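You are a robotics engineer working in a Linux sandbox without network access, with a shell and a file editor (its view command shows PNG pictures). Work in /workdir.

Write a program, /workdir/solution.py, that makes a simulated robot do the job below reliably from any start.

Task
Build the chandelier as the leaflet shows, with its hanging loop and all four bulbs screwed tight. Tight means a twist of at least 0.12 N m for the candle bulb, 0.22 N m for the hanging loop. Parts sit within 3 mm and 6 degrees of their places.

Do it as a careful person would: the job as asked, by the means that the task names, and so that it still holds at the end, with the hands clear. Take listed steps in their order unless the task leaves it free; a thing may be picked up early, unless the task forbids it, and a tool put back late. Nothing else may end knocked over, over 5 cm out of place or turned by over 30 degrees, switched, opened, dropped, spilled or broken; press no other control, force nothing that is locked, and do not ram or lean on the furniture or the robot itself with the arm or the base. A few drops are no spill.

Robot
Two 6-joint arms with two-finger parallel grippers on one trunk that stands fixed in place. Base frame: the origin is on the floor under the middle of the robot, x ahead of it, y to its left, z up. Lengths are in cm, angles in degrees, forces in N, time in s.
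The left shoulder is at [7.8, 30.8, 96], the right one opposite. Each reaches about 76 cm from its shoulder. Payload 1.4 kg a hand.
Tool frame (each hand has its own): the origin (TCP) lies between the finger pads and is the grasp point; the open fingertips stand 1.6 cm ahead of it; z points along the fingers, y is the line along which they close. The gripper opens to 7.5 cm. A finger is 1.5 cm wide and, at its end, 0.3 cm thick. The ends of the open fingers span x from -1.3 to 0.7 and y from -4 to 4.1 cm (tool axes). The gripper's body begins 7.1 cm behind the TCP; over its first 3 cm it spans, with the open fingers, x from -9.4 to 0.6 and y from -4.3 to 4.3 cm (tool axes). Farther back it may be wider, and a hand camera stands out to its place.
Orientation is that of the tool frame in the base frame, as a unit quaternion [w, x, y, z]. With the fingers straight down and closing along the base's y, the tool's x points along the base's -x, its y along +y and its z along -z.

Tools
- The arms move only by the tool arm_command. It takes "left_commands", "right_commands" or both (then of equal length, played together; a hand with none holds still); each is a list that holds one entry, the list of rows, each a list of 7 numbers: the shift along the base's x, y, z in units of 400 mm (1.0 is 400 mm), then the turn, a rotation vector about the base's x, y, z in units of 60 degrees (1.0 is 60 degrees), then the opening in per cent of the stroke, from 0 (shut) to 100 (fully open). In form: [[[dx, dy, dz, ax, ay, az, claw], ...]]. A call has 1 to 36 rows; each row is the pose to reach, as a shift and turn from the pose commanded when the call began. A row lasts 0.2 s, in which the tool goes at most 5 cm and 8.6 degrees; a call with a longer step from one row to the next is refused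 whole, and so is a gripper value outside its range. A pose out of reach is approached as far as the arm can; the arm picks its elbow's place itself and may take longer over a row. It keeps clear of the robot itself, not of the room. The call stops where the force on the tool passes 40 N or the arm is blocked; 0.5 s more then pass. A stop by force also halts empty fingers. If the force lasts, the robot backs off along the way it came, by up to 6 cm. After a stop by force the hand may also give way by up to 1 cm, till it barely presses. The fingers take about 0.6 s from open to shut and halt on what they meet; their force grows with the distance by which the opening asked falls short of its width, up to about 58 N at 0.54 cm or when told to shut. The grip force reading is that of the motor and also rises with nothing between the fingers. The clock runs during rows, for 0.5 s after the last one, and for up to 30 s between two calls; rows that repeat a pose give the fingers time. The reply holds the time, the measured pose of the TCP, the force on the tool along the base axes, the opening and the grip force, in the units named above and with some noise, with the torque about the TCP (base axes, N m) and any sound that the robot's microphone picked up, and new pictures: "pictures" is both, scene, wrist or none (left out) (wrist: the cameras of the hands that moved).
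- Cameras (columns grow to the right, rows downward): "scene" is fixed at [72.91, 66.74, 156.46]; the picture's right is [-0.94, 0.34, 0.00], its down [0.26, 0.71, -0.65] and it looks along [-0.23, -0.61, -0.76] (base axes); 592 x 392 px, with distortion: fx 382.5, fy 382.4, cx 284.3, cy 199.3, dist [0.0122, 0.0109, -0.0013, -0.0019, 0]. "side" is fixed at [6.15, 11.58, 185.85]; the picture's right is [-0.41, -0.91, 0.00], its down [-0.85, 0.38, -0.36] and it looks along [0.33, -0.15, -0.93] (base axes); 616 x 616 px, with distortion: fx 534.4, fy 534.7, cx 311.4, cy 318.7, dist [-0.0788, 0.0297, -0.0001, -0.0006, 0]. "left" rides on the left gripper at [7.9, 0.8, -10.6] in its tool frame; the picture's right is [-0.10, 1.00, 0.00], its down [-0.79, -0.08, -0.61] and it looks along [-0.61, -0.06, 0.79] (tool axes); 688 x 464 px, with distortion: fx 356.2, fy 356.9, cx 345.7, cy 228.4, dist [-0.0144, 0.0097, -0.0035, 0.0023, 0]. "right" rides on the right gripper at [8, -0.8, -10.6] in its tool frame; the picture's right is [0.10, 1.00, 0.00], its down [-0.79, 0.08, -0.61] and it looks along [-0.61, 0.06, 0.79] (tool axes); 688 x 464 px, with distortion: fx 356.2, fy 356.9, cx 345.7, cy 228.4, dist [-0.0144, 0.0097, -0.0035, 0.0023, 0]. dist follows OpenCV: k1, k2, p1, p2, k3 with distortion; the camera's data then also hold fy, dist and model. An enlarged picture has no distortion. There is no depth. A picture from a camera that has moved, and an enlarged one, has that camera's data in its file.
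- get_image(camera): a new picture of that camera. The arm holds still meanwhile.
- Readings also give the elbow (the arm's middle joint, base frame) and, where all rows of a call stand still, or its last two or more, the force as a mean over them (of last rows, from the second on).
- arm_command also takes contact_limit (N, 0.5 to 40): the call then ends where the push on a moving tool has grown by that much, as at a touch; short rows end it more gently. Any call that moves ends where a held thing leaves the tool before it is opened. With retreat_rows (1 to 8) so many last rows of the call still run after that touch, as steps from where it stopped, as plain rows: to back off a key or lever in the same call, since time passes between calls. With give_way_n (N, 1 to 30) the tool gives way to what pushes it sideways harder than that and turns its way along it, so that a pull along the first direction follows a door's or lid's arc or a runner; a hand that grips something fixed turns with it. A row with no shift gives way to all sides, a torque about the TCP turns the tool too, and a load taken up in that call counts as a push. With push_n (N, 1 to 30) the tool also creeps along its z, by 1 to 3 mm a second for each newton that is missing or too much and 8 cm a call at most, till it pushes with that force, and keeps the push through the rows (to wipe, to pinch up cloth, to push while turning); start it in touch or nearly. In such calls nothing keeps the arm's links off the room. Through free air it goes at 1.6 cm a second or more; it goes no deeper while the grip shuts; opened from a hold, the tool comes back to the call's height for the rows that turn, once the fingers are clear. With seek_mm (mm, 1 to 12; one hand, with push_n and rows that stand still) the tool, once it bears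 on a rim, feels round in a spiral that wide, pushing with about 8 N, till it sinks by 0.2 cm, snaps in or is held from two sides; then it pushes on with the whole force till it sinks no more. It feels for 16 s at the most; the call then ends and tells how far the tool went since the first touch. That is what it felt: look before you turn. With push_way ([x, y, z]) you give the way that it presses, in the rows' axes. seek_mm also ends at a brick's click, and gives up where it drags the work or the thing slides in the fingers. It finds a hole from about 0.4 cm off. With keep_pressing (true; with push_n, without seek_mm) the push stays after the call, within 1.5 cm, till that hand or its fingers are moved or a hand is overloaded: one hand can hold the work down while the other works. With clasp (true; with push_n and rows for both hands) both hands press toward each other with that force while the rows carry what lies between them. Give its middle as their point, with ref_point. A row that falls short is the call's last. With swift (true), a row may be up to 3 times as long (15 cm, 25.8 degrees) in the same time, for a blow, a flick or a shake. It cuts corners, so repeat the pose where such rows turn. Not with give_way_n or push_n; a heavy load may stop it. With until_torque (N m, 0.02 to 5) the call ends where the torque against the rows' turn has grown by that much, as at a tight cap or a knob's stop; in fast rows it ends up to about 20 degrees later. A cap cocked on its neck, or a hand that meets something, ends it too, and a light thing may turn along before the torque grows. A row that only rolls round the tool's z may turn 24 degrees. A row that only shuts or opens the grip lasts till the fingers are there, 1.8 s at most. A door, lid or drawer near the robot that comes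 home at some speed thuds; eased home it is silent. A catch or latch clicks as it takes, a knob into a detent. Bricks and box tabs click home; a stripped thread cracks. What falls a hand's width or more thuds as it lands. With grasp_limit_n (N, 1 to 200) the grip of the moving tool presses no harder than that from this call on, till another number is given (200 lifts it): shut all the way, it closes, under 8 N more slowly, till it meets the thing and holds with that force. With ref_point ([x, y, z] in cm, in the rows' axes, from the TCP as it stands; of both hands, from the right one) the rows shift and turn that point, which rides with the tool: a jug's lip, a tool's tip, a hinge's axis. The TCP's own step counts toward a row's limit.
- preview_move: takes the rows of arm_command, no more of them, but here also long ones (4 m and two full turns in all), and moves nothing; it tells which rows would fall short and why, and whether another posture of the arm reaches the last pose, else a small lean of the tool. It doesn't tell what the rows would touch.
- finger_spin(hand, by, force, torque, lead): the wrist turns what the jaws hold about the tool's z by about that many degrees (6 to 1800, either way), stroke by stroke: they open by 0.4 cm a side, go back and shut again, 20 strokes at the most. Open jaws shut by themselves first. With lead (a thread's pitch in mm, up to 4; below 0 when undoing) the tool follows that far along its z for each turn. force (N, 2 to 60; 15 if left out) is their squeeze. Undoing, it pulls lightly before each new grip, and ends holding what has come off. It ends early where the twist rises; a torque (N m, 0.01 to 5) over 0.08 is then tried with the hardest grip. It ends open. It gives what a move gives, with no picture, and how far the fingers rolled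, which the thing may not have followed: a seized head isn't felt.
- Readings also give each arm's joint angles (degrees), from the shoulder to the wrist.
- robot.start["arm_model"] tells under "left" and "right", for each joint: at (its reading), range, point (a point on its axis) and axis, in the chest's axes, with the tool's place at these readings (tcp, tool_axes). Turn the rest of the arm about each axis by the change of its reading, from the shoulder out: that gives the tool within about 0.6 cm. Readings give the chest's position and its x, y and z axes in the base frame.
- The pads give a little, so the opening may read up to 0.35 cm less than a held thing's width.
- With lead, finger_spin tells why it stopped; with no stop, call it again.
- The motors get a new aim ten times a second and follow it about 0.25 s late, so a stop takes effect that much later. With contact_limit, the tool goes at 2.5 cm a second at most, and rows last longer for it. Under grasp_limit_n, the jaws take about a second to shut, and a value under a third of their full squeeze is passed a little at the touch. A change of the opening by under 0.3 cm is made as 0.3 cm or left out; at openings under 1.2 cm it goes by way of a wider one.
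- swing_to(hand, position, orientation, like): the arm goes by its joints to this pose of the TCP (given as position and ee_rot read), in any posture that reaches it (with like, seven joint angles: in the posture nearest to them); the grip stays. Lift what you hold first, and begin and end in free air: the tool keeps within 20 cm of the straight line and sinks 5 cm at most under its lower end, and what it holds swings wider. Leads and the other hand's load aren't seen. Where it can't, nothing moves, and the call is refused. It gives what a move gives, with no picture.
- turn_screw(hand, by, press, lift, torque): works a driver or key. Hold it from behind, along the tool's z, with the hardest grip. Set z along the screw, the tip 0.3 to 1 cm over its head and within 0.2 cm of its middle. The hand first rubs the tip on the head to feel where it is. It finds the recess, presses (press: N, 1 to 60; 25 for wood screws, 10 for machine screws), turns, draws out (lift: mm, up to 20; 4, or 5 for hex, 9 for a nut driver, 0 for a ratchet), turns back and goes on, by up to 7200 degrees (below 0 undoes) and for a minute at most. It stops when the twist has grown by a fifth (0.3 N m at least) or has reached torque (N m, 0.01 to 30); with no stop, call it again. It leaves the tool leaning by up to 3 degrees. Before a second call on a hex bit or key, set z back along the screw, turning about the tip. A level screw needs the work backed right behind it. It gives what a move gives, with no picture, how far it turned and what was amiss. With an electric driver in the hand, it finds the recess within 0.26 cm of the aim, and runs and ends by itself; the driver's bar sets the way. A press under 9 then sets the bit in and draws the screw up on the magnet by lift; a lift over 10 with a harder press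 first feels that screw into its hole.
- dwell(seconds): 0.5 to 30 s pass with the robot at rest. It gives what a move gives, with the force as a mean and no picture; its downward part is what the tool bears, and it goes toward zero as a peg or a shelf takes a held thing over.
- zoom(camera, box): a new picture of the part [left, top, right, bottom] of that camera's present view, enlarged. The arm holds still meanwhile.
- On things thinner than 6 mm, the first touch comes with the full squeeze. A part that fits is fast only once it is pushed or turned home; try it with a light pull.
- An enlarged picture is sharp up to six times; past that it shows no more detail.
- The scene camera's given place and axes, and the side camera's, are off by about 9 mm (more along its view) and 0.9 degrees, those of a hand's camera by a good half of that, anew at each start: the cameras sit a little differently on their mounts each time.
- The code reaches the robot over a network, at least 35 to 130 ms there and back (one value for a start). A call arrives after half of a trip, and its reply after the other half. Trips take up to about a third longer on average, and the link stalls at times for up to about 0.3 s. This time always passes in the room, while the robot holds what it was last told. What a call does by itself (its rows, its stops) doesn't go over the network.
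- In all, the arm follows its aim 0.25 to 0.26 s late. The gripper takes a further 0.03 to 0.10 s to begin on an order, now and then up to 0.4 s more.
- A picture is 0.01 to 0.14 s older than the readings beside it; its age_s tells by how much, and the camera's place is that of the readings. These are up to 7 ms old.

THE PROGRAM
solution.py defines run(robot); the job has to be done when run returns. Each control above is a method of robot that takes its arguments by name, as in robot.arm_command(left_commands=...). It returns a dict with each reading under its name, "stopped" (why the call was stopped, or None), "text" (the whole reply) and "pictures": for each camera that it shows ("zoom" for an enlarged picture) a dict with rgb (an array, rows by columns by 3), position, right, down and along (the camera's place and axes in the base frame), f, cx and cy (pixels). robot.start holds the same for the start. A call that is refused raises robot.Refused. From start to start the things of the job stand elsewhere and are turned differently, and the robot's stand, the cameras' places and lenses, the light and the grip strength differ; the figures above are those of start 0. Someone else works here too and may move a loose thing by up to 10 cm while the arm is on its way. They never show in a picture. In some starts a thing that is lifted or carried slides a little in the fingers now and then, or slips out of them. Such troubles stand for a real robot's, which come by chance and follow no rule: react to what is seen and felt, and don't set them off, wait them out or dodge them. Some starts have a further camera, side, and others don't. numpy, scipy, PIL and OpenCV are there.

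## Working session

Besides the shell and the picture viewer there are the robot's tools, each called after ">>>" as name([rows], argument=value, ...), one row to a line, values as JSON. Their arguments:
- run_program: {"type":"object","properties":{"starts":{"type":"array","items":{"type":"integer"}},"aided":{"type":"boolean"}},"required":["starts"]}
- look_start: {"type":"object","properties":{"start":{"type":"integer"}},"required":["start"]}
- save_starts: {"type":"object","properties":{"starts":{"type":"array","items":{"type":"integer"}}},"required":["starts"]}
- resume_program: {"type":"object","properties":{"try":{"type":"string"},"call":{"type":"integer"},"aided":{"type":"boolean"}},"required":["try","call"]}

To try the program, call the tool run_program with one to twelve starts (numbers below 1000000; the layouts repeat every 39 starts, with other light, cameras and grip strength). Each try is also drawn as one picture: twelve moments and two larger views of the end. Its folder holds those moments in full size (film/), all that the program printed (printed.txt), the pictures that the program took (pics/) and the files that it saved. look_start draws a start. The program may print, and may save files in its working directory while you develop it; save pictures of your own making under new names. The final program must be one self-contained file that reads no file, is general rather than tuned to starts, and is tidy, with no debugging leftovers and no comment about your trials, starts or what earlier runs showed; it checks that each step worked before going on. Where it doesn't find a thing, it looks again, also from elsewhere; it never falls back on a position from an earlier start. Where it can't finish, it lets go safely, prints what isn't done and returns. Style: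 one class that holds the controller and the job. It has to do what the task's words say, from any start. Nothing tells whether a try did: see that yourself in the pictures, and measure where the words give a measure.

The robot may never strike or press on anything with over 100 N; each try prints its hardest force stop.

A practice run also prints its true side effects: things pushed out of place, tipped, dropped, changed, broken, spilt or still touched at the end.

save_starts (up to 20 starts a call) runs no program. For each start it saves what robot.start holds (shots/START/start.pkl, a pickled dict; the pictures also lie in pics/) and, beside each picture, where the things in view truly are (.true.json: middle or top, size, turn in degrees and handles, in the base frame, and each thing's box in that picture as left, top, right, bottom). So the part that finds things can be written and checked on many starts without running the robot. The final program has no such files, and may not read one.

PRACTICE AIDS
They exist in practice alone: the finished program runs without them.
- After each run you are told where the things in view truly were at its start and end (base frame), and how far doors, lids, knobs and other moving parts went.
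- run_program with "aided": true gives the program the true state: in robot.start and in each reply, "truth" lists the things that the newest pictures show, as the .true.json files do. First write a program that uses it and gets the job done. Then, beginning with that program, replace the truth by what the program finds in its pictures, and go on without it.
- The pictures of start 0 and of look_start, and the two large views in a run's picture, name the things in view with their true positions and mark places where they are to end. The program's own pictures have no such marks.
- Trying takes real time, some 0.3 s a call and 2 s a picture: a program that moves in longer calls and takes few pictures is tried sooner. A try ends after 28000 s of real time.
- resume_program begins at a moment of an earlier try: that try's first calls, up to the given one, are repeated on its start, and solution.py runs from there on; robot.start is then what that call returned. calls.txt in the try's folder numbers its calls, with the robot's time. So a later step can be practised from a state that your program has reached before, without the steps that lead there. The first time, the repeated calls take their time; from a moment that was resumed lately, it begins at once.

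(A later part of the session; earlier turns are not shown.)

```bash
cd /workdir; cat src/a_geom.py src/b_shape.py src/e_parts.py
```

```text
import functools
import itertools
from types import SimpleNamespace as Record

import cv2
import numpy as np
from scipy.optimize import linear_sum_assignment
from scipy.spatial import ConvexHull
from scipy.spatial.transform import Rotation

# ---------------------------------------------------------------- poses

X, Y, Z = np.eye(3)
DOWN = np.diag([-1.0, 1.0, -1.0])


def turn(vector):
    """Rotation matrix of a rotation vector in degrees."""
    return cv2.Rodrigues(np.radians(np.asarray(vector, float)))[0]


def turn_of(matrix):
    """Rotation vector in degrees of a rotation matrix."""
    return np.degrees(Rotation.from_matrix(matrix[:3, :3]).as_rotvec())


def pose(place=(0, 0, 0), axes=None):
    result = np.eye(4)
    result[:3, 3] = place
    if axes is not None:
        result[:3, :3] = axes
    return result


def inverse(frame):
    return pose(-frame[:3, :3].T @ frame[:3, 3], frame[:3, :3].T)


def carry(frame, points):
    return np.asarray(points, float) @ frame[:3, :3].T + frame[:3, 3]


def nudge(frame, step):
    """Shift a frame by step[:3] and turn it about its own origin by step[3:], both in outer axes."""
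    return pose(frame[:3, 3] + step[:3], turn(step[3:]) @ frame[:3, :3])


def raised(frames, height):
    return pose(height * Z) @ frames


def spun(frame, point, angle):
    """A frame turned about the vertical through a point."""
    return pose(point, turn(Z * angle)) @ pose(-np.asarray(point)) @ frame


def gap(frame, reference):
    """The step that nudges the reference onto the frame."""
    return np.r_[frame[:3, 3] - reference[:3, 3], turn_of(frame[:3, :3] @ reference[:3, :3].T)]


def length(vector):
    return float(np.linalg.norm(vector))


def unit(vectors):
    vectors = np.asarray(vectors, float)
    return vectors / np.maximum(np.linalg.norm(vectors, axis=-1, keepdims=True), 1e-12)


def heading(vector):
    return float(np.degrees(np.arctan2(vector[1], vector[0])))


def wrap(angle, period=360.0):
    return (angle + period / 2) % period - period / 2


def swing(start, end):
    """The least rotation that takes one direction to another."""
    axis = np.cross(start, end)
    return turn(unit(axis) * np.degrees(np.arctan2(length(axis), np.dot(start, end))))


# ---------------------------------------------------------------- shapes

CELL = 0.025
FIELD_CELL, FIELD_REACH = 0.1, 9.0


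def ring(radius, z, count=None):
    """Edge samples of a circle about z: point, tangent, way out of the material, and bluntness.

    A blunt edge shows only where it is part of the outline."""
    count = count or int(np.clip(radius * 20, 12, 84))
    angle = np.arange(count) * 2 * np.pi / count
    out = np.c_[np.cos(angle), np.sin(angle), np.zeros(count)]
    return np.c_[radius * out + z * Z, np.cross(Z, out), out, np.zeros(count)]


def line(start, end, out, count):
    share = (np.arange(count)[:, None] + 0.7) / (count + 0.4)
    start, end = np.asarray(start, float), np.asarray(end, float)
    return np.c_[start + share * (end - start), np.tile(np.r_[unit(end - start), out, 0], (count, 1))]


def placed(edges, frame):
    axes = frame[:3, :3].T
    return np.c_[carry(frame, edges[:, :3]), edges[:, 3:6] @ axes, edges[:, 6:9] @ axes, edges[:, 9]]


def distance_field(profile):
    """Signed distances from a profile on a grid over (z, r), and the z at which the grid begins."""
    low = profile[:, 1].min() - FIELD_REACH
    z, r = np.mgrid[low:profile[:, 1].max() + FIELD_REACH:FIELD_CELL, 0:profile[:, 0].max() + FIELD_REACH:FIELD_CELL]
    spots = np.stack([r + 1e-6, z + 1e-6], -1)
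    distance, inside = np.full(r.shape, FIELD_REACH), np.zeros(r.shape, bool)
    for start, end in zip(profile, np.roll(profile, -1, 0)):
        side, away = end - start, spots - start
        if start[0] + end[0] > 0:
            nearest = np.clip(away @ side / (side @ side), 0, 1)[..., None] * side
            distance = np.minimum(distance, np.linalg.norm(away - nearest, axis=-1))
        if side[1]:
            share = away[..., 1] / side[1]
            inside ^= (share >= 0) & (share < 1) & (away[..., 0] < share * side[0])
    return np.where(inside, -distance, distance).astype(np.float32), low


def lathe(profile, creases, frame=np.eye(4)):
    """A solid of revolution. Its (r, z) profile runs anticlockwise; creases number its sharp corners."""
    profile = np.array(profile, float)
    sides = np.roll(profile, -1, 0) - profile
    normals = unit(np.c_[sides[:, 1], -sides[:, 0]])
    edges, flanks = [np.zeros((0, 10))], []
    for i, (corner, side, normal) in enumerate(zip(profile, sides, normals)):
        out = unit(normal + normals[i - 1])
        if i in creases or corner[0] > 0.2 and 0.9 < out @ normal < 0.999:
            edge = ring(*corner)
            edge[:, 6:9] = out[0] * edge[:, 6:9] + out[1] * Z
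            edge[:, 9] = 0 if i in creases else out @ normal
            edges.append(edge)
        if abs(normal[0]) > 0.2 and corner[0] + side[0] / 2 > 1e-6:
            count = int(np.clip(round(length(side) * 3.5), 1, 24))
            flanks += [np.r_[corner + side * (k + 0.5) / count, normal] for k in range(count)]
    low = profile[:, 1].min() - 2 * CELL
    cells = (profile - [0, low]) / CELL
    mask = np.zeros((int(cells[:, 1].max()) + 4, int(cells[:, 0].max()) + 4), np.uint8)
    cv2.fillPoly(mask, [np.round(cells * 16).astype(np.int32)], 1, shift=4)
    field, field_low = distance_field(profile)
    skin = [ring(r, z, 24)[:, :3] for corner, side in zip(profile, sides)
            for r, z in corner + side * np.arange(0, 1, 1 / np.ceil(length(side)))[:, None]]
    body = Record(frame=frame, back=inverse(frame), flanks=np.array(flanks), low=low, mask=mask > 0,
                  field=field, field_low=field_low)
    return Record(edges=placed(np.vstack(edges), frame), lathes=[body], hulls=[], skin=carry(frame, np.vstack(skin)))


def hull(corners):
    """A convex solid that hides and bumps, without edges to look for."""
    corners = np.array(corners, float)
    planes = ConvexHull(corners).equations
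    planes = planes[np.unique(planes.round(4), axis=0, return_index=True)[1]]
    return Record(edges=np.zeros((0, 10)), lathes=[], hulls=[planes], skin=corners)


def box(low, high, spacing=0.4):
    corners = np.array(list(itertools.product(*zip(low, high))), float)
    signs = np.array(list(itertools.product((-1, 1), repeat=3)))
    edges = []
    for a, b in itertools.combinations(range(8), 2):
        if np.abs(signs[a] - signs[b]).sum() == 2:
            count = int(np.clip(round(length(corners[a] - corners[b]) / spacing), 1, 24))
            edges.append(line(corners[a], corners[b], unit(signs[a] + signs[b]), count))
    edges = np.vstack(edges)
    return Record(edges=edges, lathes=[], hulls=hull(corners).hulls, skin=np.vstack([corners, edges[:, :3]]))


def marks(*edges, frame=np.eye(4)):
    """Edges drawn on a face: the rim of a pocket or a change of colour."""
    return Record(edges=placed(np.vstack(edges), frame), lathes=[], hulls=[], skin=np.zeros((0, 3)))


def union(*pieces):
    """A shape made of pieces, with a thinned set of points on its skin and a ball that holds it."""
    skin = np.vstack([piece.skin for piece in pieces])
    middle = (skin.min(0) + skin.max(0)) / 2
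    skin = skin[np.argsort(-np.linalg.norm(skin - middle, axis=1), kind="stable")]
    skin = skin[np.sort(np.unique(np.round((skin - middle) / 1.1), axis=0, return_index=True)[1])]
    return Record(edges=np.vstack([piece.edges for piece in pieces]),
                  lathes=[body for piece in pieces for body in piece.lathes],
                  hulls=[planes for piece in pieces for planes in piece.hulls],
                  skin=skin, middle=middle, radius=length(skin[0] - middle), aspects={})


def moved(shape, frame):
    back = inverse(frame)
    lathes = [Record(**{**vars(body), "frame": frame @ body.frame, "back": body.back @ back}) for body in shape.lathes]
    return Record(edges=placed(shape.edges, frame), lathes=lathes, hulls=[planes @ back for planes in shape.hulls],
                  skin=carry(frame, shape.skin))


def distance_to(shape, points):
    """How far points in the shape's frame lie outside it, up to the reach of its fields."""
    result = np.full(len(points), FIELD_REACH)
    for planes in shape.hulls:
        result = np.minimum(result, (points @ planes[:, :3].T + planes[:, 3]).max(1))
    for body in shape.lathes:
        local = carry(body.back, points)
        rows, columns = body.field.shape
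        column = np.minimum(np.hypot(local[:, 0], local[:, 1]) / FIELD_CELL + 0.5, columns - 1).astype(int)
        row = np.clip((local[:, 2] - body.field_low) / FIELD_CELL + 0.5, 0, rows - 1).astype(int)
        result = np.minimum(result, body.field[row, column])
    return result


def hides(shape, points, eye):
    """Which points the shape hides from the eye, all in the shape's frame."""
    hidden = np.zeros(len(points), bool)
    for planes in shape.hulls:
        depth = points @ planes[:, :3].T + planes[:, 3]
        rate = (eye - points) @ planes[:, :3].T
        cross = -depth / np.where(np.abs(rate) < 1e-9, 1e-9, rate)
        hidden |= np.where(rate < 0, cross, 0).max(1).clip(0) < np.where(rate >= 0, cross, 1).min(1).clip(None, 1)
    for body in shape.lathes:
        start = carry(body.back, points)
        way = unit(carry(body.back, eye) - start)
        radius, height = body.mask.shape[1] * CELL, body.mask.shape[0] * CELL
        flat = np.maximum((way[:, :2] ** 2).sum(1), 1e-9)
        nearest = -(start[:, :2] * way[:, :2]).sum(1) / flat
        inside = radius ** 2 - ((start[:, :2] + nearest[:, None] * way[:, :2]) ** 2).sum(1)
        half = np.sqrt(np.maximum(inside, 0) / flat)
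        slope = np.where(np.abs(way[:, 2]) < 1e-9, 1e-9, way[:, 2])
        ends = np.sort((body.low + np.array([0, height]) - start[:, 2:]) / slope[:, None], 1)
        enter = np.maximum(np.maximum(nearest - half, ends[:, 0]), 0)
        leave = np.minimum(nearest + half, ends[:, 1])
        some = np.flatnonzero((leave > enter) & ~hidden)
        along = enter[some, None] + (leave - enter)[some, None] * np.linspace(0.01, 0.99, 40)
        probe = start[some, None] + along[..., None] * way[some, None]
        column = np.minimum(np.hypot(probe[..., 0], probe[..., 1]) / CELL + 0.5, body.mask.shape[1] - 1).astype(int)
        row = np.clip((probe[..., 2] - body.low) / CELL + 0.5, 0, body.mask.shape[0] - 1).astype(int)
        hidden[some] = body.mask[row, column].any(1)
    return hidden


def contour(shape, eye):
    """Points on the shape's edges and outline, the normals of their planes of sight, and which are seen."""
    edges = shape.edges
    points, outs = [edges[:, :3]], [edges[:, 6:9]]
    normals = [unit(np.cross(edges[:, 3:6], edges[:, :3] - eye))]
    valid = [np.abs((normals[0] * outs[0]).sum(1)) >= edges[:, 9]]
    for body in shape.lathes:
        local = carry(body.back, eye)
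        r, z, nr, nz = body.flanks.T
        cosine = (nr * r - nz * (local[2] - z)) / (nr * max(length(local[:2]), 1e-6))
        for sign in (1, -1):
            angle = np.arctan2(local[1], local[0]) + sign * np.arccos(np.clip(cosine, -1, 1))
            c, s = np.cos(angle), np.sin(angle)
            normal = np.c_[nr * c, nr * s, nz] @ body.frame[:3, :3].T
            points.append(carry(body.frame, np.c_[r * c, r * s, z]))
            normals.append(normal)
            outs.append(normal)
            valid.append(np.abs(cosine) < 0.98)
    points, normals, outs, valid = map(np.concatenate, (points, normals, outs, valid))
    normals *= np.where((normals * outs).sum(1) < 0, -1, 1)[:, None]
    valid[valid] = ~hides(shape, (points + 0.05 * outs)[valid], eye)
    return points, normals, valid


# ---------------------------------------------------------------- the kit

TABLE = 74.0
ON_TABLE = (1.0, 1.0, 0.01, 0.02, 0.02, 10.0)
IN_HAND = (0.3, 0.1, 0.3, 1.5, 6.0, 2.0)
HUB_TOP, STEM_TOP, SLOT_AT = 3.56, 18.4, 3.0
TUBE_AT, TUBE_TOP, TENON_FOOT = 9.6, 12.2, 1.5
RACK_TOP, RACK_PITCH, BLOCK_TOP, BLOCK_HOLE_AT = 0.6, 5.2, 1.9, 3.2
PIN, PITCH = 1.39, 0.26
RACK_PLACES = [pose([0, (k - 1.5) * RACK_PITCH, RACK_TOP]) for k in range(4)]
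BLOCK_HOLES = [pose(turn(Z * 90 * k) @ (X + Y) * BLOCK_HOLE_AT) for k in range(4)]


def lying(along, height, dip, roll=0.0):
    """The rest of a part on its side: the point along its axis lies at this height and the axis dips toward x."""
    return pose(height * Z, turn(Y * (90 + dip)) @ turn(Z * roll)) @ pose(-along * Z)


def upturned(height):
    return pose(height * Z, turn(X * 180))


def kind(name, count, shape, rests, period=0, grips=(), squeeze=40, weight=0.0, tip=(0, 0, 0), peg=False, fallen=(),
         tone=(0.0, 9.0), yaws=None):
    """A sort of thing. It looks the same when turned about its z by the period, or by any angle if that is 0.

    It is found in one of its rests, or in a fallen one after a mishap. A grip is the point on an upright axis
    where the pads meet it, how far ahead of the TCP that lies, and its width there. Squeeze and weight are in N.
    The tip is the middle of the face that meets its seat first: the end of a peg, or else the mouth of a bore.
    The tone bounds its lightness as a share of the table's, and the yaws how it may be turned.
    """
    return Record(name=name, count=count, shape=shape, rests=rests, period=period, grips=grips, squeeze=squeeze,
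                  weight=weight, tip=np.array(tip, float), peg=peg, fallen=list(fallen), tone=tone, yaws=yaws, grasps=None)


def hub_shape():
    corners = [(SLOT_AT + 1.03 * a, 0.63 * b, HUB_TOP) for a, b in ((-1, -1), (1, -1), (1, 1), (-1, 1))]
    slot = [line(corners[k - 1], corners[k], Z, 8 if k % 2 else 5) for k in range(4)]
    return union(lathe([(0, 0), (5.17, 0), (5.17, HUB_TOP), (0, HUB_TOP)], [1, 2]),
                 lathe([(0, HUB_TOP), (0.49, HUB_TOP), (0.49, STEM_TOP - 1.2), (0.49, STEM_TOP - 0.6), (0.49, STEM_TOP),
                        (0, STEM_TOP)], []), marks(ring(0.49, STEM_TOP, 20)),
                 *[marks(*slot, frame=pose(axes=turn(Z * 90 * k))) for k in range(4)])


def arm_shape():
    tube = pose(TUBE_AT * X)
    profile = [(0, 0), (0.88, 0), (0.88, 5.17), (1.35, 5.17), (1.35, 5.57), (0.88, 5.57), (0.88, TUBE_TOP),
               (0.62, TUBE_TOP), (0.62, 10.9), (0, 10.9)]
    return union(lathe(profile, [1, 3, 4, 5, 6, 7], tube), marks(ring(0.88, 10.6), frame=tube),
                 box((-0.95, -0.575, 3.65), (TUBE_AT, 0.575, 4.75)), box((-1.0, -0.57, TENON_FOOT), (1.0, 0.57, 3.65)))


def loop_shape():
    angles = np.radians(np.arange(15, 360, 30))
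    return union(lathe([(0.55, 0), (1.36, 0), (1.36, 2.0), (0, 2.0), (0, 1.3), (0.55, 1.3)], [0, 1, 2]),
                 lathe(np.c_[1.68 + 0.37 * np.cos(angles), 0.37 * np.sin(angles)], [], pose(3.58 * Z, turn(X * 90))))


def block_shape():
    hole = ring(0.67, BLOCK_TOP)
    hole[:, 6:9] = Z
    return union(box((-5.5, -5.5, 0), (5.5, 5.5, BLOCK_TOP)), *[marks(hole, frame=place) for place in BLOCK_HOLES])


def rack_shape():
    pockets = [hull(list(itertools.product((-1.8, 1.8), (y - 1.4, y + 1.4), (0, 3.0))))
               for y in (np.arange(4) - 1.5) * RACK_PITCH]
    return union(box((-2.5, -10.3, 0), (10.8, 10.3, RACK_TOP)), *pockets)


def round_shape(profile, creases):
    return union(lathe(profile, creases))


STANDING = [np.eye(4)]
HUB = kind("hub", 1, hub_shape(), STANDING, 90, [((0, 0, z), 0.0, 0.98) for z in (13.5, 16.0, 9.0)], 200)
ARM = kind("arm", 4, arm_shape(), [pose(RACK_TOP * Z - 5 * X)], 360,
           [((TUBE_AT, 0, 10.2), 0.0, 1.76), ((TUBE_AT, 0, 11.0), 0.3, 1.76)], 200, 1.3, TENON_FOOT * Z, True,
           [lying(5.4, 1.1, 0.0, roll) for roll in (90, -90)])
COVER = kind("hub cover", 1,
             round_shape([(0.57, 0), (4.39, 0), (4.39, 0.39), (1.6, 1.3), (1.6, 3.0), (0.57, 3.0)], [1, 2, 3, 4, 5]),
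             STANDING, 0, [((0, 0, 2.4), 0.7, 3.2)], weight=1.0)
COLUMN = kind("oak column", 1,
              round_shape([(0.57, 0), (1.21, 0), (1.74, 1.46), (2.0, 2.92), (1.61, 5.36), (1.2, 7.8), (0.57, 7.8)],
                          [0, 1, 5, 6]),
              STANDING, 0, [((0, 0, 2.92), 0.2, 4.0)], weight=0.4, fallen=[lying(2.92, 2.0, 9.0)])
COLLAR = kind("brass collar", 1, round_shape([(0.57, 0), (1.8, 0), (1.8, 1.09), (0.9, 1.6), (0.57, 1.6)], [0, 1, 2, 4]),
              STANDING, 0, [((0, 0, 0.9), 0.9, 3.6), ((0, 0, 1.1), 1.0, 3.6)], weight=0.4)
LOOP = kind("hanging loop", 1, loop_shape(), [lying(2.5, 1.11, 15.7, 90.0)], 180, [((0, 0, 0.85), 0.5, 2.72)],
            weight=0.4, fallen=STANDING, tone=(0.0, 0.58))
CUP = kind("candle cup", 4,
           round_shape([(0.97, 0), (2.32, 0), (2.65, 0.75), (2.65, 1.7), (2.34, 1.7), (2.34, 1.2), (0.97, 1.2)],
                       [0, 1, 3, 4, 5, 6]),
           STANDING, 0, [((0, 0, 1.3), 0.7, 5.3)], weight=0.4)
SLEEVE = kind("candle sleeve", 4, round_shape([(0.97, 0), (1.25, 0), (1.25, 5.2), (0.97, 5.2)], [0, 1, 2, 3]),
              STANDING, 0, [((0, 0, 3.0), 0.0, 2.5)], 20, 0.1, fallen=[lying(2.6, 1.25, 0.0)])
BULB = kind("candle bulb", 4,
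            round_shape([(0, 0), (0.5, 0), (0.5, PIN), (0.9, PIN), (1.455, 2.78), (1.67, 4.0), (1.62, 5.2), (1.31, 6.5),
                         (0.77, 8.0), (0.15, 9.1), (0, 9.1)], [1, 2, 3]),
            [lying(4.5, 1.64, 2.6)], 0, [((0, 0, 4.4), 0.4, 3.34), ((0, 0, 4.4), 0.9, 3.34)], 25, 0.25, peg=True,
            tone=(0.7, 9.0))
BLOCK = kind("bulb block", 1, block_shape(), STANDING, 90)
RACK = kind("rack", 1, rack_shape(), STANDING, 360)
FULL_RACK = kind("rack of arms", 1, union(RACK.shape, *[moved(ARM.shape, place) for place in RACK_PLACES]),
                 [pose(-5 * X)], 360)
LEAFLET = kind("leaflet", 1, union(box((0, -21.1, 0), (0.3, 21.1, 31.4), 1.5)), [pose(0.2 * Z, turn(Y * 30))], 360,
               yaws=(-16, 16))
AT_START = (HUB, FULL_RACK, COVER, COLUMN, COLLAR, LOOP, CUP, SLEEVE, BULB, BLOCK)


def seat(sort, base, frame, mouth, drops=(), twist=0.0):
    """A part's place in the frame of its base, which is the hub or the part on another seat.

    The part first meets the base when it is higher by the mouth. It is let go at one of the drops above its place,
    or, with a twist (N m) to reach, where its thread begins."""
    return Record(kind=sort, base=base, frame=frame, mouth=mouth, drops=drops or (mouth - 0.5,), twist=twist,
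                  part=None, tries=0, done=False)


def leaflet_steps():
    """The seats in the leaflet's order, step by step."""
    def on_stem(sort, height, *more):
        return [seat(sort, None, pose(height * Z), STEM_TOP - height, *more)]

    def on_tubes(sort, height, *more):
        return [seat(sort, arm, pose([TUBE_AT, 0, height]), TUBE_TOP - height, *more) for arm in arms]

    arms = [seat(ARM, None, pose(axes=turn(Z * 90 * k)) @ pose(SLOT_AT * X), HUB_TOP - TENON_FOOT, (0.0,)) for k in range(4)]
    return [arms, on_stem(COVER, 4.75, (0.8, 2.6, 4.4)), on_stem(COLUMN, 7.75, (0.5, 2.2)), on_stem(COLLAR, 15.55, (0.4,)),
            on_stem(LOOP, 17.15, (), 0.22), on_tubes(CUP, 5.57, (0.5, 1.8)), on_tubes(SLEEVE, 6.77, (0.5, 1.8)),
            on_tubes(BULB, TUBE_TOP - 1.36, (), 0.12)]


def thing(sort, frame, holder=None):
    """A thing of a kind: loose, standing in a holder, or on a seat of the chandelier."""
    return Record(kind=sort, shape=sort.shape, frame=frame, holder=holder, seat=None, rating=0.0, sightings=0.0)


def middle_of(item):
    return carry(item.frame, item.shape.middle)


def overlap(one, other):
    """How deep two things lie in each other; below zero, about how far they are apart."""
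    apart = length(middle_of(one) - middle_of(other)) - one.shape.radius - other.shape.radius
    if apart > FIELD_REACH or one.holder is other or other.holder is one:
        return -FIELD_REACH
    return -min(distance_to(b.shape, carry(inverse(b.frame) @ a.frame, np.vstack([a.shape.skin, a.shape.middle]))).min()
                for a, b in ((one, other), (other, one)))


def is_upright(frame):
    return abs(frame[2, 2]) > 0.95


def is_round(sort, frame):
    """Whether turning the thing about the vertical changes nothing."""
    return not sort.period and is_upright(frame)


# ---------------------------------------------------------------- the hands

MOUNT = {"left": pose([7.952, 0.755, -10.654], turn([-28.4, -31.38, 91.76])),
         "right": pose([7.961, -0.774, -10.623], turn([-30.57, -27.7, 81.11]))}


def hand_shape(opening):
    """What the hand hides from its own camera."""
    finger = np.array([(-0.8, 0, 1.7), (0.9, 0, 1.7), (0.9, 0.7, 1.7), (-0.8, 0.7, 1.7), (0.9, 0, -7), (0.9, 3.3, -7),
                       (-9.5, 0, -5.3), (-9.5, 3, -5.3), (0.9, 1.2, -1.3)]) + (opening / 2 - 0.15) * Y
    return union(hull(finger), hull(finger * (1, -1, 1)), hull(list(itertools.product((-9.6, 0.8), (-7, 7), (-6.3, -12)))))
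```

```bash
cd /workdir; cat src/c_see.py src/d_arm.py
```

```text
# ---------------------------------------------------------------- pictures

CHANNELS = np.array([[0.33, 0.45, 0.22], [0.9, -0.9, 0.0], [0.4, 0.4, -0.8]], np.float32)
COARSE = (0.5, 0.4, 0.3, 0.2, 0.15)
FINE = (0.25, 0.2, 0.15, 0.1, 0.1, 0.06, 0.06, 0.04, 0.04)


def view_of(picture):
    """A picture as an ideal pinhole view."""
    rgb = picture["rgb"]
    f, cx, cy = picture["f"], picture["cx"], picture["cy"]
    if picture.get("dist") is not None:
        lens = np.array([[f, 0, cx], [0, picture.get("fy", f), cy], [0, 0, 1]])
        ideal = np.array([[f, 0, cx], [0, f, cy], [0, 0, 1]])
        maps = cv2.initUndistortRectifyMap(lens, np.array(picture["dist"], float), None, ideal,
                                           rgb.shape[1::-1], cv2.CV_32FC1)
        rgb = cv2.remap(rgb, *maps, cv2.INTER_CUBIC, borderMode=cv2.BORDER_REPLICATE)
    u, _, v = np.linalg.svd(np.array([picture["right"], picture["down"], picture["along"]], float).T)
    return Record(rgb=rgb, f=f, centre=np.array([cx, cy]), size=np.array(rgb.shape[1::-1]),
                  frame=pose(picture["position"], u @ v), blockers=[], maps={})


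def project(view, points):
    """Pixels and depths of points."""
    local = carry(inverse(view.frame), points)
    depth = np.maximum(local[..., 2], 0.5)
    return view.centre + view.f * local[..., :2] / depth[..., None], local[..., 2]


def in_sight(view, points, own=None, border=4):
    """Which points lie in the picture and behind none of the view's blockers."""
    pixels, depth = project(view, points)
    seen = (depth > 2) & (pixels > border).all(1) & (pixels < view.size - 1 - border).all(1)
    eye = view.frame[:3, 3]
    rays = unit(points - eye)
    for blocker in view.blockers:
        if blocker is not own:
            middle = carry(blocker.frame, blocker.shape.middle) - eye
            near = seen & (middle @ middle - (rays @ middle) ** 2 < blocker.shape.radius ** 2)
            if near.any():
                back = inverse(blocker.frame)
                seen[near] = ~hides(blocker.shape, carry(back, points[near]), carry(back, eye))
    return seen


def outline(view, shape, frame, own=None):
    """The visible edge samples of a shape at a pose: their places in the shape, pixels and normals."""
    points, normals, valid = contour(shape, carry(inverse(frame), view.frame[:3, 3]))
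    whole = valid.sum()
    valid[valid] = in_sight(view, carry(frame, points[valid]), own)
    pixels, depth = project(view, carry(frame, points[valid]))
    across = unit((normals[valid] @ frame[:3, :3].T @ view.frame[:3, :3])[:, :2])
    return Record(points=points[valid], pixels=pixels, across=across, share=len(pixels) / max(whole, 1),
                  scale=view.f / depth.mean() if len(depth) else 1.0)


def sample(image, pixels, border=cv2.BORDER_REPLICATE):
    pixels = np.asarray(pixels, np.float32)
    return cv2.remap(image, pixels, None, cv2.INTER_LINEAR, borderMode=border)


def tones(view, sigma=0.5):
    """The picture in lightness and two colour differences, blurred by about sigma pixels."""
    level = int(round(np.log2(max(sigma, 0.5))))
    if level not in view.maps:
        blurred = cv2.GaussianBlur(view.rgb.astype(np.float32), (0, 0), np.hypot(0.8, 2.0 ** level * (level >= 0)))
        view.maps[level] = cv2.transform(blurred, CHANNELS)
    return view.maps[level]


def snap(view, drawn, reach):
    """For each drawn sample, the offset to the likeliest edge within reach (pixels) and its weight (0 to 1)."""
    stride = max(0.5, reach / 10)
    count = int(np.ceil(reach / stride)) + 2
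    offsets = np.arange(-count, count + 1) * stride
    image = tones(view, stride * 0.9)
    pixels = drawn.pixels[:, None] + offsets[None, :, None] * drawn.across[:, None]
    along = (drawn.across @ [[0, 1], [-1, 0]])[:, None] * max(1.5, stride * 1.5)
    profile = (sample(image, pixels) + sample(image, pixels + along) + sample(image, pixels - along)) / 3
    slope = np.linalg.norm(profile[:, 2:] - profile[:, :-2], axis=2) / (2 * stride)
    clear = slope * max(1.0, stride) / (profile[:, 1:-1, 0] + 40) / 0.02
    clear = clear ** 2 / (1 + clear ** 2)
    middle = slope[:, 1:-1]
    peaks = (middle >= slope[:, 2:]) & (middle > slope[:, :-2])
    nearness = np.exp(-0.5 * (offsets[2:-2] / (0.6 * reach)) ** 2)
    best = (peaks * np.sqrt(middle) * clear[:, 1:-1] * nearness).argmax(1)
    rows = np.arange(len(best))
    before, at, after = slope[rows, best], slope[rows, best + 1], slope[rows, best + 2]
    fraction = np.clip(0.5 * (before - after) / np.minimum(before - 2 * at + after, -1e-6), -0.5, 0.5)
    offset = offsets[best + 2] + fraction * stride
    return offset, clear[rows, best + 1] * peaks[rows, best] / (1 + (offset / (0.4 * reach)) ** 2) ** 2


def edge_field(view, shrink):
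    """For each pixel of the shrunken picture: how clear an edge it has, and its direction as a doubled angle."""
    key = ("edges", shrink)
    if key not in view.maps:
        image = tones(view)
        if shrink > 1:
            image = cv2.resize(image, None, fx=1 / shrink, fy=1 / shrink, interpolation=cv2.INTER_AREA)
        dx, dy = (cv2.Sobel(image, cv2.CV_32F, k, 1 - k) / 8 / (image[..., :1] + 40) for k in (1, 0))
        xx, xy, yy = (cv2.transform(product, np.ones((1, 3))) for product in (dx * dx, dx * dy, dy * dy))
        clear = 1 / (xx + yy + 0.025 ** 2)
        view.maps[key] = np.dstack([(xx + yy) * clear, (xx - yy) * clear, 2 * xy * clear, np.ones_like(xx)])
    return view.maps[key]


def match(field, shrink, pixels, across):
    """How well edges with these normals agree with an edge field at the pixels, and whether they are in sight."""
    clear, cosine, sine, seen = cv2.split(sample(field, (pixels + 0.5) / shrink - 0.5, cv2.BORDER_CONSTANT))
    x, y = across.astype(np.float32).T
    agree = 0.5 + 0.5 * (cosine * (x * x - y * y) + sine * (2 * x * y)) / (clear + 1e-6)
    agree *= agree
    return clear * (agree * agree - 0.27) / 0.73, seen


def support(view, drawn):
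    """How well the picture bears out an outline, from about 0 to 1."""
    if len(drawn.pixels) < 6:
        return 0.0
    shrink = max(1, int(drawn.scale / 16))
    return float(match(edge_field(view, shrink), shrink, drawn.pixels[None], drawn.across)[0].mean())


def slide(view, drawn, reach, shrink):
    """The shift in pixels that lays the drawn edges best on the picture's, and how well."""
    count = int(np.ceil(reach / shrink))
    shifts = np.mgrid[-count:count + 1, -count:count + 1].reshape(2, -1).T.astype(np.float32)
    some = np.linspace(0, len(drawn.pixels) - 1, min(len(drawn.pixels), 200)).astype(int)
    pixels = drawn.pixels[some].astype(np.float32) + shifts[:, None] * shrink
    score = match(edge_field(view, shrink), shrink, pixels, drawn.across[some])[0].mean(1)
    score *= 1 - 0.2 * (shifts ** 2).sum(1) / count ** 2
    return shifts[score.argmax()] * float(shrink), float(score.max())


def leverage(view, points, across, pivot):
    """How far the samples move along their normals (pixels) for a nudge about the pivot."""
    local = carry(inverse(view.frame), points)
    pull = np.c_[across, -(across * local[:, :2]).sum(1) / local[:, 2]] * (view.f / local[:, 2:])
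    pull = pull @ view.frame[:3, :3].T
    return np.c_[pull, np.radians(np.cross(points - pivot, pull))]


def fit(views, shape, frame, spread, reaches=FINE, own=None, pivot=None, play=0.0):
    """Nudge a shape about a pivot, within the spread of each coordinate, till its outline lies on the views' edges.

    With play (cm) it is first slid that far over the first view."""
    centre = pose(shape.middle if pivot is None else pivot)
    prior, start = np.diag(np.array(spread, float) ** -2), frame @ centre
    for stage, reach in enumerate((0.1,) * bool(play) + tuple(reaches)):
        sliding = play > 0 and stage == 0
        pivot = frame @ centre
        stiffness, pull = prior.copy(), -prior @ gap(pivot, start)
        for view in views[:1] if sliding else views:
            drawn = outline(view, shape, frame, own)
            if len(drawn.pixels) >= 6:
                pixels = max(1.5, reach * drawn.scale)
                lever = leverage(view, carry(frame, drawn.points), drawn.across, pivot[:3, 3])
                if sliding:
                    shift = slide(view, drawn, play * drawn.scale, max(1, int(drawn.scale / 10)))[0]
                    offset, weight, lever[:, 3:] = drawn.across @ shift, 1.0, 0.0
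                else:
                    offset, weight = snap(view, drawn, pixels)
                weighted = lever.T * weight * min(1, 12 / reach / len(lever)) / (0.8 * pixels) ** 2
                stiffness, pull = stiffness + weighted @ lever, pull + weighted @ offset
        frame = nudge(pivot, np.linalg.solve(stiffness, pull)) @ inverse(centre)
    return frame


def rating_of(views, shape, frame, own=None):
    """The support for a shape at a pose over the views, and how many whole outlines of it they show."""
    drawings = [outline(view, shape, frame, own) for view in views]
    shares = sum(drawn.share for drawn in drawings)
    return sum(support(view, drawn) * drawn.share for view, drawn in zip(views, drawings)) / max(shares, 1e-3), shares


def best_fit(views, shape, frames, spread, reaches=FINE, own=None, **how):
    """The best of the fits that begin at these poses, with its rating and the outlines in sight."""
    fits = [fit(views, shape, frame, spread, reaches, own, **how) for frame in frames]
    return max(((frame, *rating_of(views, shape, frame, own)) for frame in fits),
               key=lambda result: result[1] * min(result[2], 0.8) ** 0.3)


def aspect(shape, eye):
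    """A few samples of the shape's outline as seen from about this direction."""
    key = tuple(np.floor(unit(eye - shape.middle) * 6) + 0.5)
    if key not in shape.aspects:
        points, normals, valid = contour(shape, shape.middle + unit(key) * max(40, 2 * shape.radius))
        some = np.flatnonzero(valid)
        some = some[np.linspace(0, len(some) - 1, min(len(some), 48)).astype(int)]
        shape.aspects[key] = np.array([points[some], normals[some]], np.float32)
    return shape.aspects[key]


def evidence(view, field, shrink, shape, frame, shifts):
    """For each shift of a shape's pose: the support in an edge field and the share of its outline in sight."""
    points, normals = aspect(shape, carry(inverse(frame), view.frame[:3, 3]))
    seen = inverse(view.frame) @ frame
    local, moves = carry(seen, points).astype(np.float32), (shifts @ view.frame[:3, :3]).astype(np.float32)
    zoom = np.float32(view.f) / np.maximum(local[:, 2] + moves[:, 2:], 1)
    pixels = np.dstack([(local[:, k] + moves[:, k:k + 1]) * zoom + np.float32(view.centre[k]) for k in (0, 1)])
    value, sight = match(field, shrink, pixels, unit((normals @ seen[:3, :3].T)[:, :2]))
    return value.mean(1), sight.mean(1)


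def wood(view):
    """For each pixel of the picture shrunk by four, whether it has the warm colour of the table."""
    if "wood" not in view.maps:
        red, _, blue = cv2.split(cv2.resize(view.rgb, None, fx=0.25, fy=0.25, interpolation=cv2.INTER_AREA) + 1e-3)
        warmth = (red - blue) / red * (red > 45)
        warm = warmth[warmth > 0.25]
        view.maps["wood"] = (warmth > (np.median(warm) - 0.12 if len(warm) else 0.25)).astype(np.float32)
    return view.maps["wood"]


# ---------------------------------------------------------------- the arms

SIDE = {"left": 1, "right": -1}
OTHER = {"left": "right", "right": "left"}
LOWEST = np.array([-148.0, -88.0, 24.0, -88.0, 2.0, -118.0])
HIGHEST = np.array([173.0, 118.0, 175.0, 88.0, 178.0, 118.0])
UPPER_ARM, FOREARM, WRIST, HAND = 26.4, np.array([24.5, 0.0, 6.0]), 7.41, np.array([4.4, 0.0, 16.62])
STROKE = 7.5
# The joints' stiffness (N m a radian), and how far friction makes them trail (degrees, and degrees per N m of load).
STIFFNESS = np.array([80.0, 80.0, 80.0, 10.0, 10.0, 10.0])
LAG, LAG_BY_LOAD = np.array([0.18, 0.12, 0.23, 0.13, 0.34, 0.22]), np.array([0.0, 0.072, 0.04, 0.316, 0.0, 0.0])
# The errors of an arm: joint zeros (6), shift (3) and tilt (2) of its foot, sag of the pitch joints (3),
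# play of the first joint, shift (3) and turn (3) of the camera on its mount.
ERROR_MEAN = np.r_[np.zeros(11), 0.04, 0.1, 0.2, 0.135, np.zeros(6)]
ERROR_SPREAD = np.r_[0.5, 0.8, 1.2, 1.8, 1.4, 2.2, 0.8, 0.4, 0.5, 0.5, 1.2, 0.03, 0.1, 0.2, 0.02,
                     0.45, 0.45, 0.45, 0.35, 0.35, 0.35]


def about(axis, angles):
    """Rotation matrices about the x (0), y (1) or z (2) axis for an array of angles."""
    angles = np.radians(np.asarray(angles, float))
    result = np.zeros(angles.shape + (3, 3))
    i, j = (axis + 1) % 3, (axis + 2) % 3
    result[..., axis, axis] = 1
    result[..., i, i] = result[..., j, j] = np.cos(angles)
    result[..., j, i] = np.sin(angles)
    result[..., i, j] = -np.sin(angles)
    return result


def poses(places, axes):
    places, axes = np.asarray(places, float), np.asarray(axes, float)
    result = np.zeros(np.broadcast_shapes(places.shape[:-1], axes.shape[:-2]) + (4, 4))
    result[..., :3, :3], result[..., :3, 3], result[..., 3, 3] = axes, places, 1
    return result


def foot(hand):
    return np.array([6.0, 30.0 * SIDE[hand], 96.0])


def links(hand, joints):
    """The frames of upper arm, forearm, wrist and tool for joint angles (any leading dimensions)."""
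    q = np.moveaxis(np.asarray(joints, float), -1, 0)
    side = SIDE[hand]
    slew = about(2, -side * q[0])
    upper = slew @ about(1, q[1])
    fore = upper @ about(1, q[2] - 90)
    wrist = fore @ about(1, q[3] - 90)
    tool = wrist @ about(0, side * (q[4] - 90)) @ about(2, side * q[5]) @ DOWN
    shoulder = foot(hand) + 2.0 * slew[..., 0]
    elbow = shoulder + UPPER_ARM * upper[..., 2]
    pitch = elbow + fore @ FOREARM
    knuckle = pitch - WRIST * wrist[..., 2]
    return poses(shoulder, upper), poses(elbow, fore), poses(pitch, wrist), poses(knuckle + tool @ HAND, tool)


def joints_for(hand, tool):
    """Joint angles for tool poses; past the arm's reach the elbow's angle falls below its range."""
    side = SIDE[hand]
    knuckle = tool[..., :3, 3] - tool[..., :3, :3] @ HAND - foot(hand)
    slew = np.degrees(np.arctan2(knuckle[..., 1], knuckle[..., 0]))
    local = about(2, -slew) @ tool[..., :3, :3] @ DOWN
    pitch = np.arctan2(local[..., 0, 2], local[..., 2, 2])
    yaw = -np.arcsin(np.clip(local[..., 1, 2], -1, 1))
    roll = np.arctan2(local[..., 1, 0], local[..., 1, 1])
    out = np.hypot(knuckle[..., 0], knuckle[..., 1]) - 2.0 + WRIST * np.sin(pitch)
    up = knuckle[..., 2] + WRIST * np.cos(pitch)
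    span = np.hypot(out, up)
    cosine = (UPPER_ARM ** 2 + span ** 2 - FOREARM @ FOREARM) / (2 * UPPER_ARM * span)
    lean = np.arctan2(out, up) - np.arccos(np.clip(cosine, -1, 1))
    fore = np.arctan2(FOREARM[2], FOREARM[0]) - np.arctan2(up - UPPER_ARM * np.cos(lean), out - UPPER_ARM * np.sin(lean))
    angles = np.degrees([lean, fore - lean, pitch - fore, side * yaw, side * roll])
    return np.stack([-side * slew, angles[0], wrap(angles[1]) + 90, wrap(angles[2] + 90), angles[3] + 90, angles[4]], -1)


def joint_room(joints):
    return np.minimum(joints - LOWEST, HIGHEST - joints).min(-1)


def weight_torques(hand, joints):
    """The torques (N m) with which the arm's own weight loads its joints."""
    upper, fore, wrist, tool = links(hand, joints)
    places = [frame[..., :3, 3] for frame in (upper, fore, wrist)] + [tool[..., :3, 3] - tool[..., :3, :3] @ (HAND - 3 * Z)]
    out = [(place * about(2, -SIDE[hand] * joints[..., 0])[..., 0]).sum(-1) * 0.098 for place in places]
    masses = [(1.4, (out[0] + out[1]) / 2), (0.9, (out[1] + out[2]) / 2), (0.4, out[2]), (0.9, out[3])]
    torques = np.zeros(np.shape(joints))
    for k, first in enumerate((0, 1, 3)):
        torques[..., k + 1] = sum(mass * (place - out[k]) for mass, place in masses[first:])
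    return torques


def joint_errors(hand, joints, errors, play):
    """How far the joints truly stand from their readings."""
    return errors[:6] + np.r_[0, errors[11:14], 0, 0] * weight_torques(hand, joints) - np.eye(6)[0] * errors[14] * play


def joint_commands(hand, path, sides, loads):
    """What to command so that the soft joints follow a path from these sides under loads.

    A load is a point in the tool frame and the force (N, for each row or for all) that the tool exerts there."""
    changes = (links(hand, path[:, None] + np.eye(6))[3] - links(hand, path)[3][:, None])[..., :3, :]
    torques = sum(np.degrees((changes @ np.r_[point, 1] * force[..., None, :]).sum(-1)) / 100 for point, force in loads)
    lag = LAG + LAG_BY_LOAD * np.abs(weight_torques(hand, path) - torques)
    return np.clip(path + np.degrees(torques / STIFFNESS) + sides * lag, LOWEST - 1, HIGHEST + 1)


def foot_error(hand, errors):
    return nudge(pose(foot(hand)), np.r_[errors[6:11], 0]) @ pose(-foot(hand))


def true_tool(hand, joints, errors, play=0.0):
    """Where the tool truly is at these joint readings."""
    return foot_error(hand, errors) @ links(hand, joints + joint_errors(hand, joints, errors, play))[3]


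def readings_for(hand, tool, errors, play=0.0):
    """The joint readings at which the tool truly has these poses."""
    joints = joints_for(hand, inverse(foot_error(hand, errors)) @ tool)
    return joints - joint_errors(hand, joints - errors[:6], errors, play)


def aim(yaw, tilt=0.0, lean=0.0):
    """Tool axes: fingers down, tilted forward along the heading yaw, and leant about that heading."""
    return about(2, yaw) @ about(0, lean) @ about(1, -np.asarray(tilt)) @ DOWN
```

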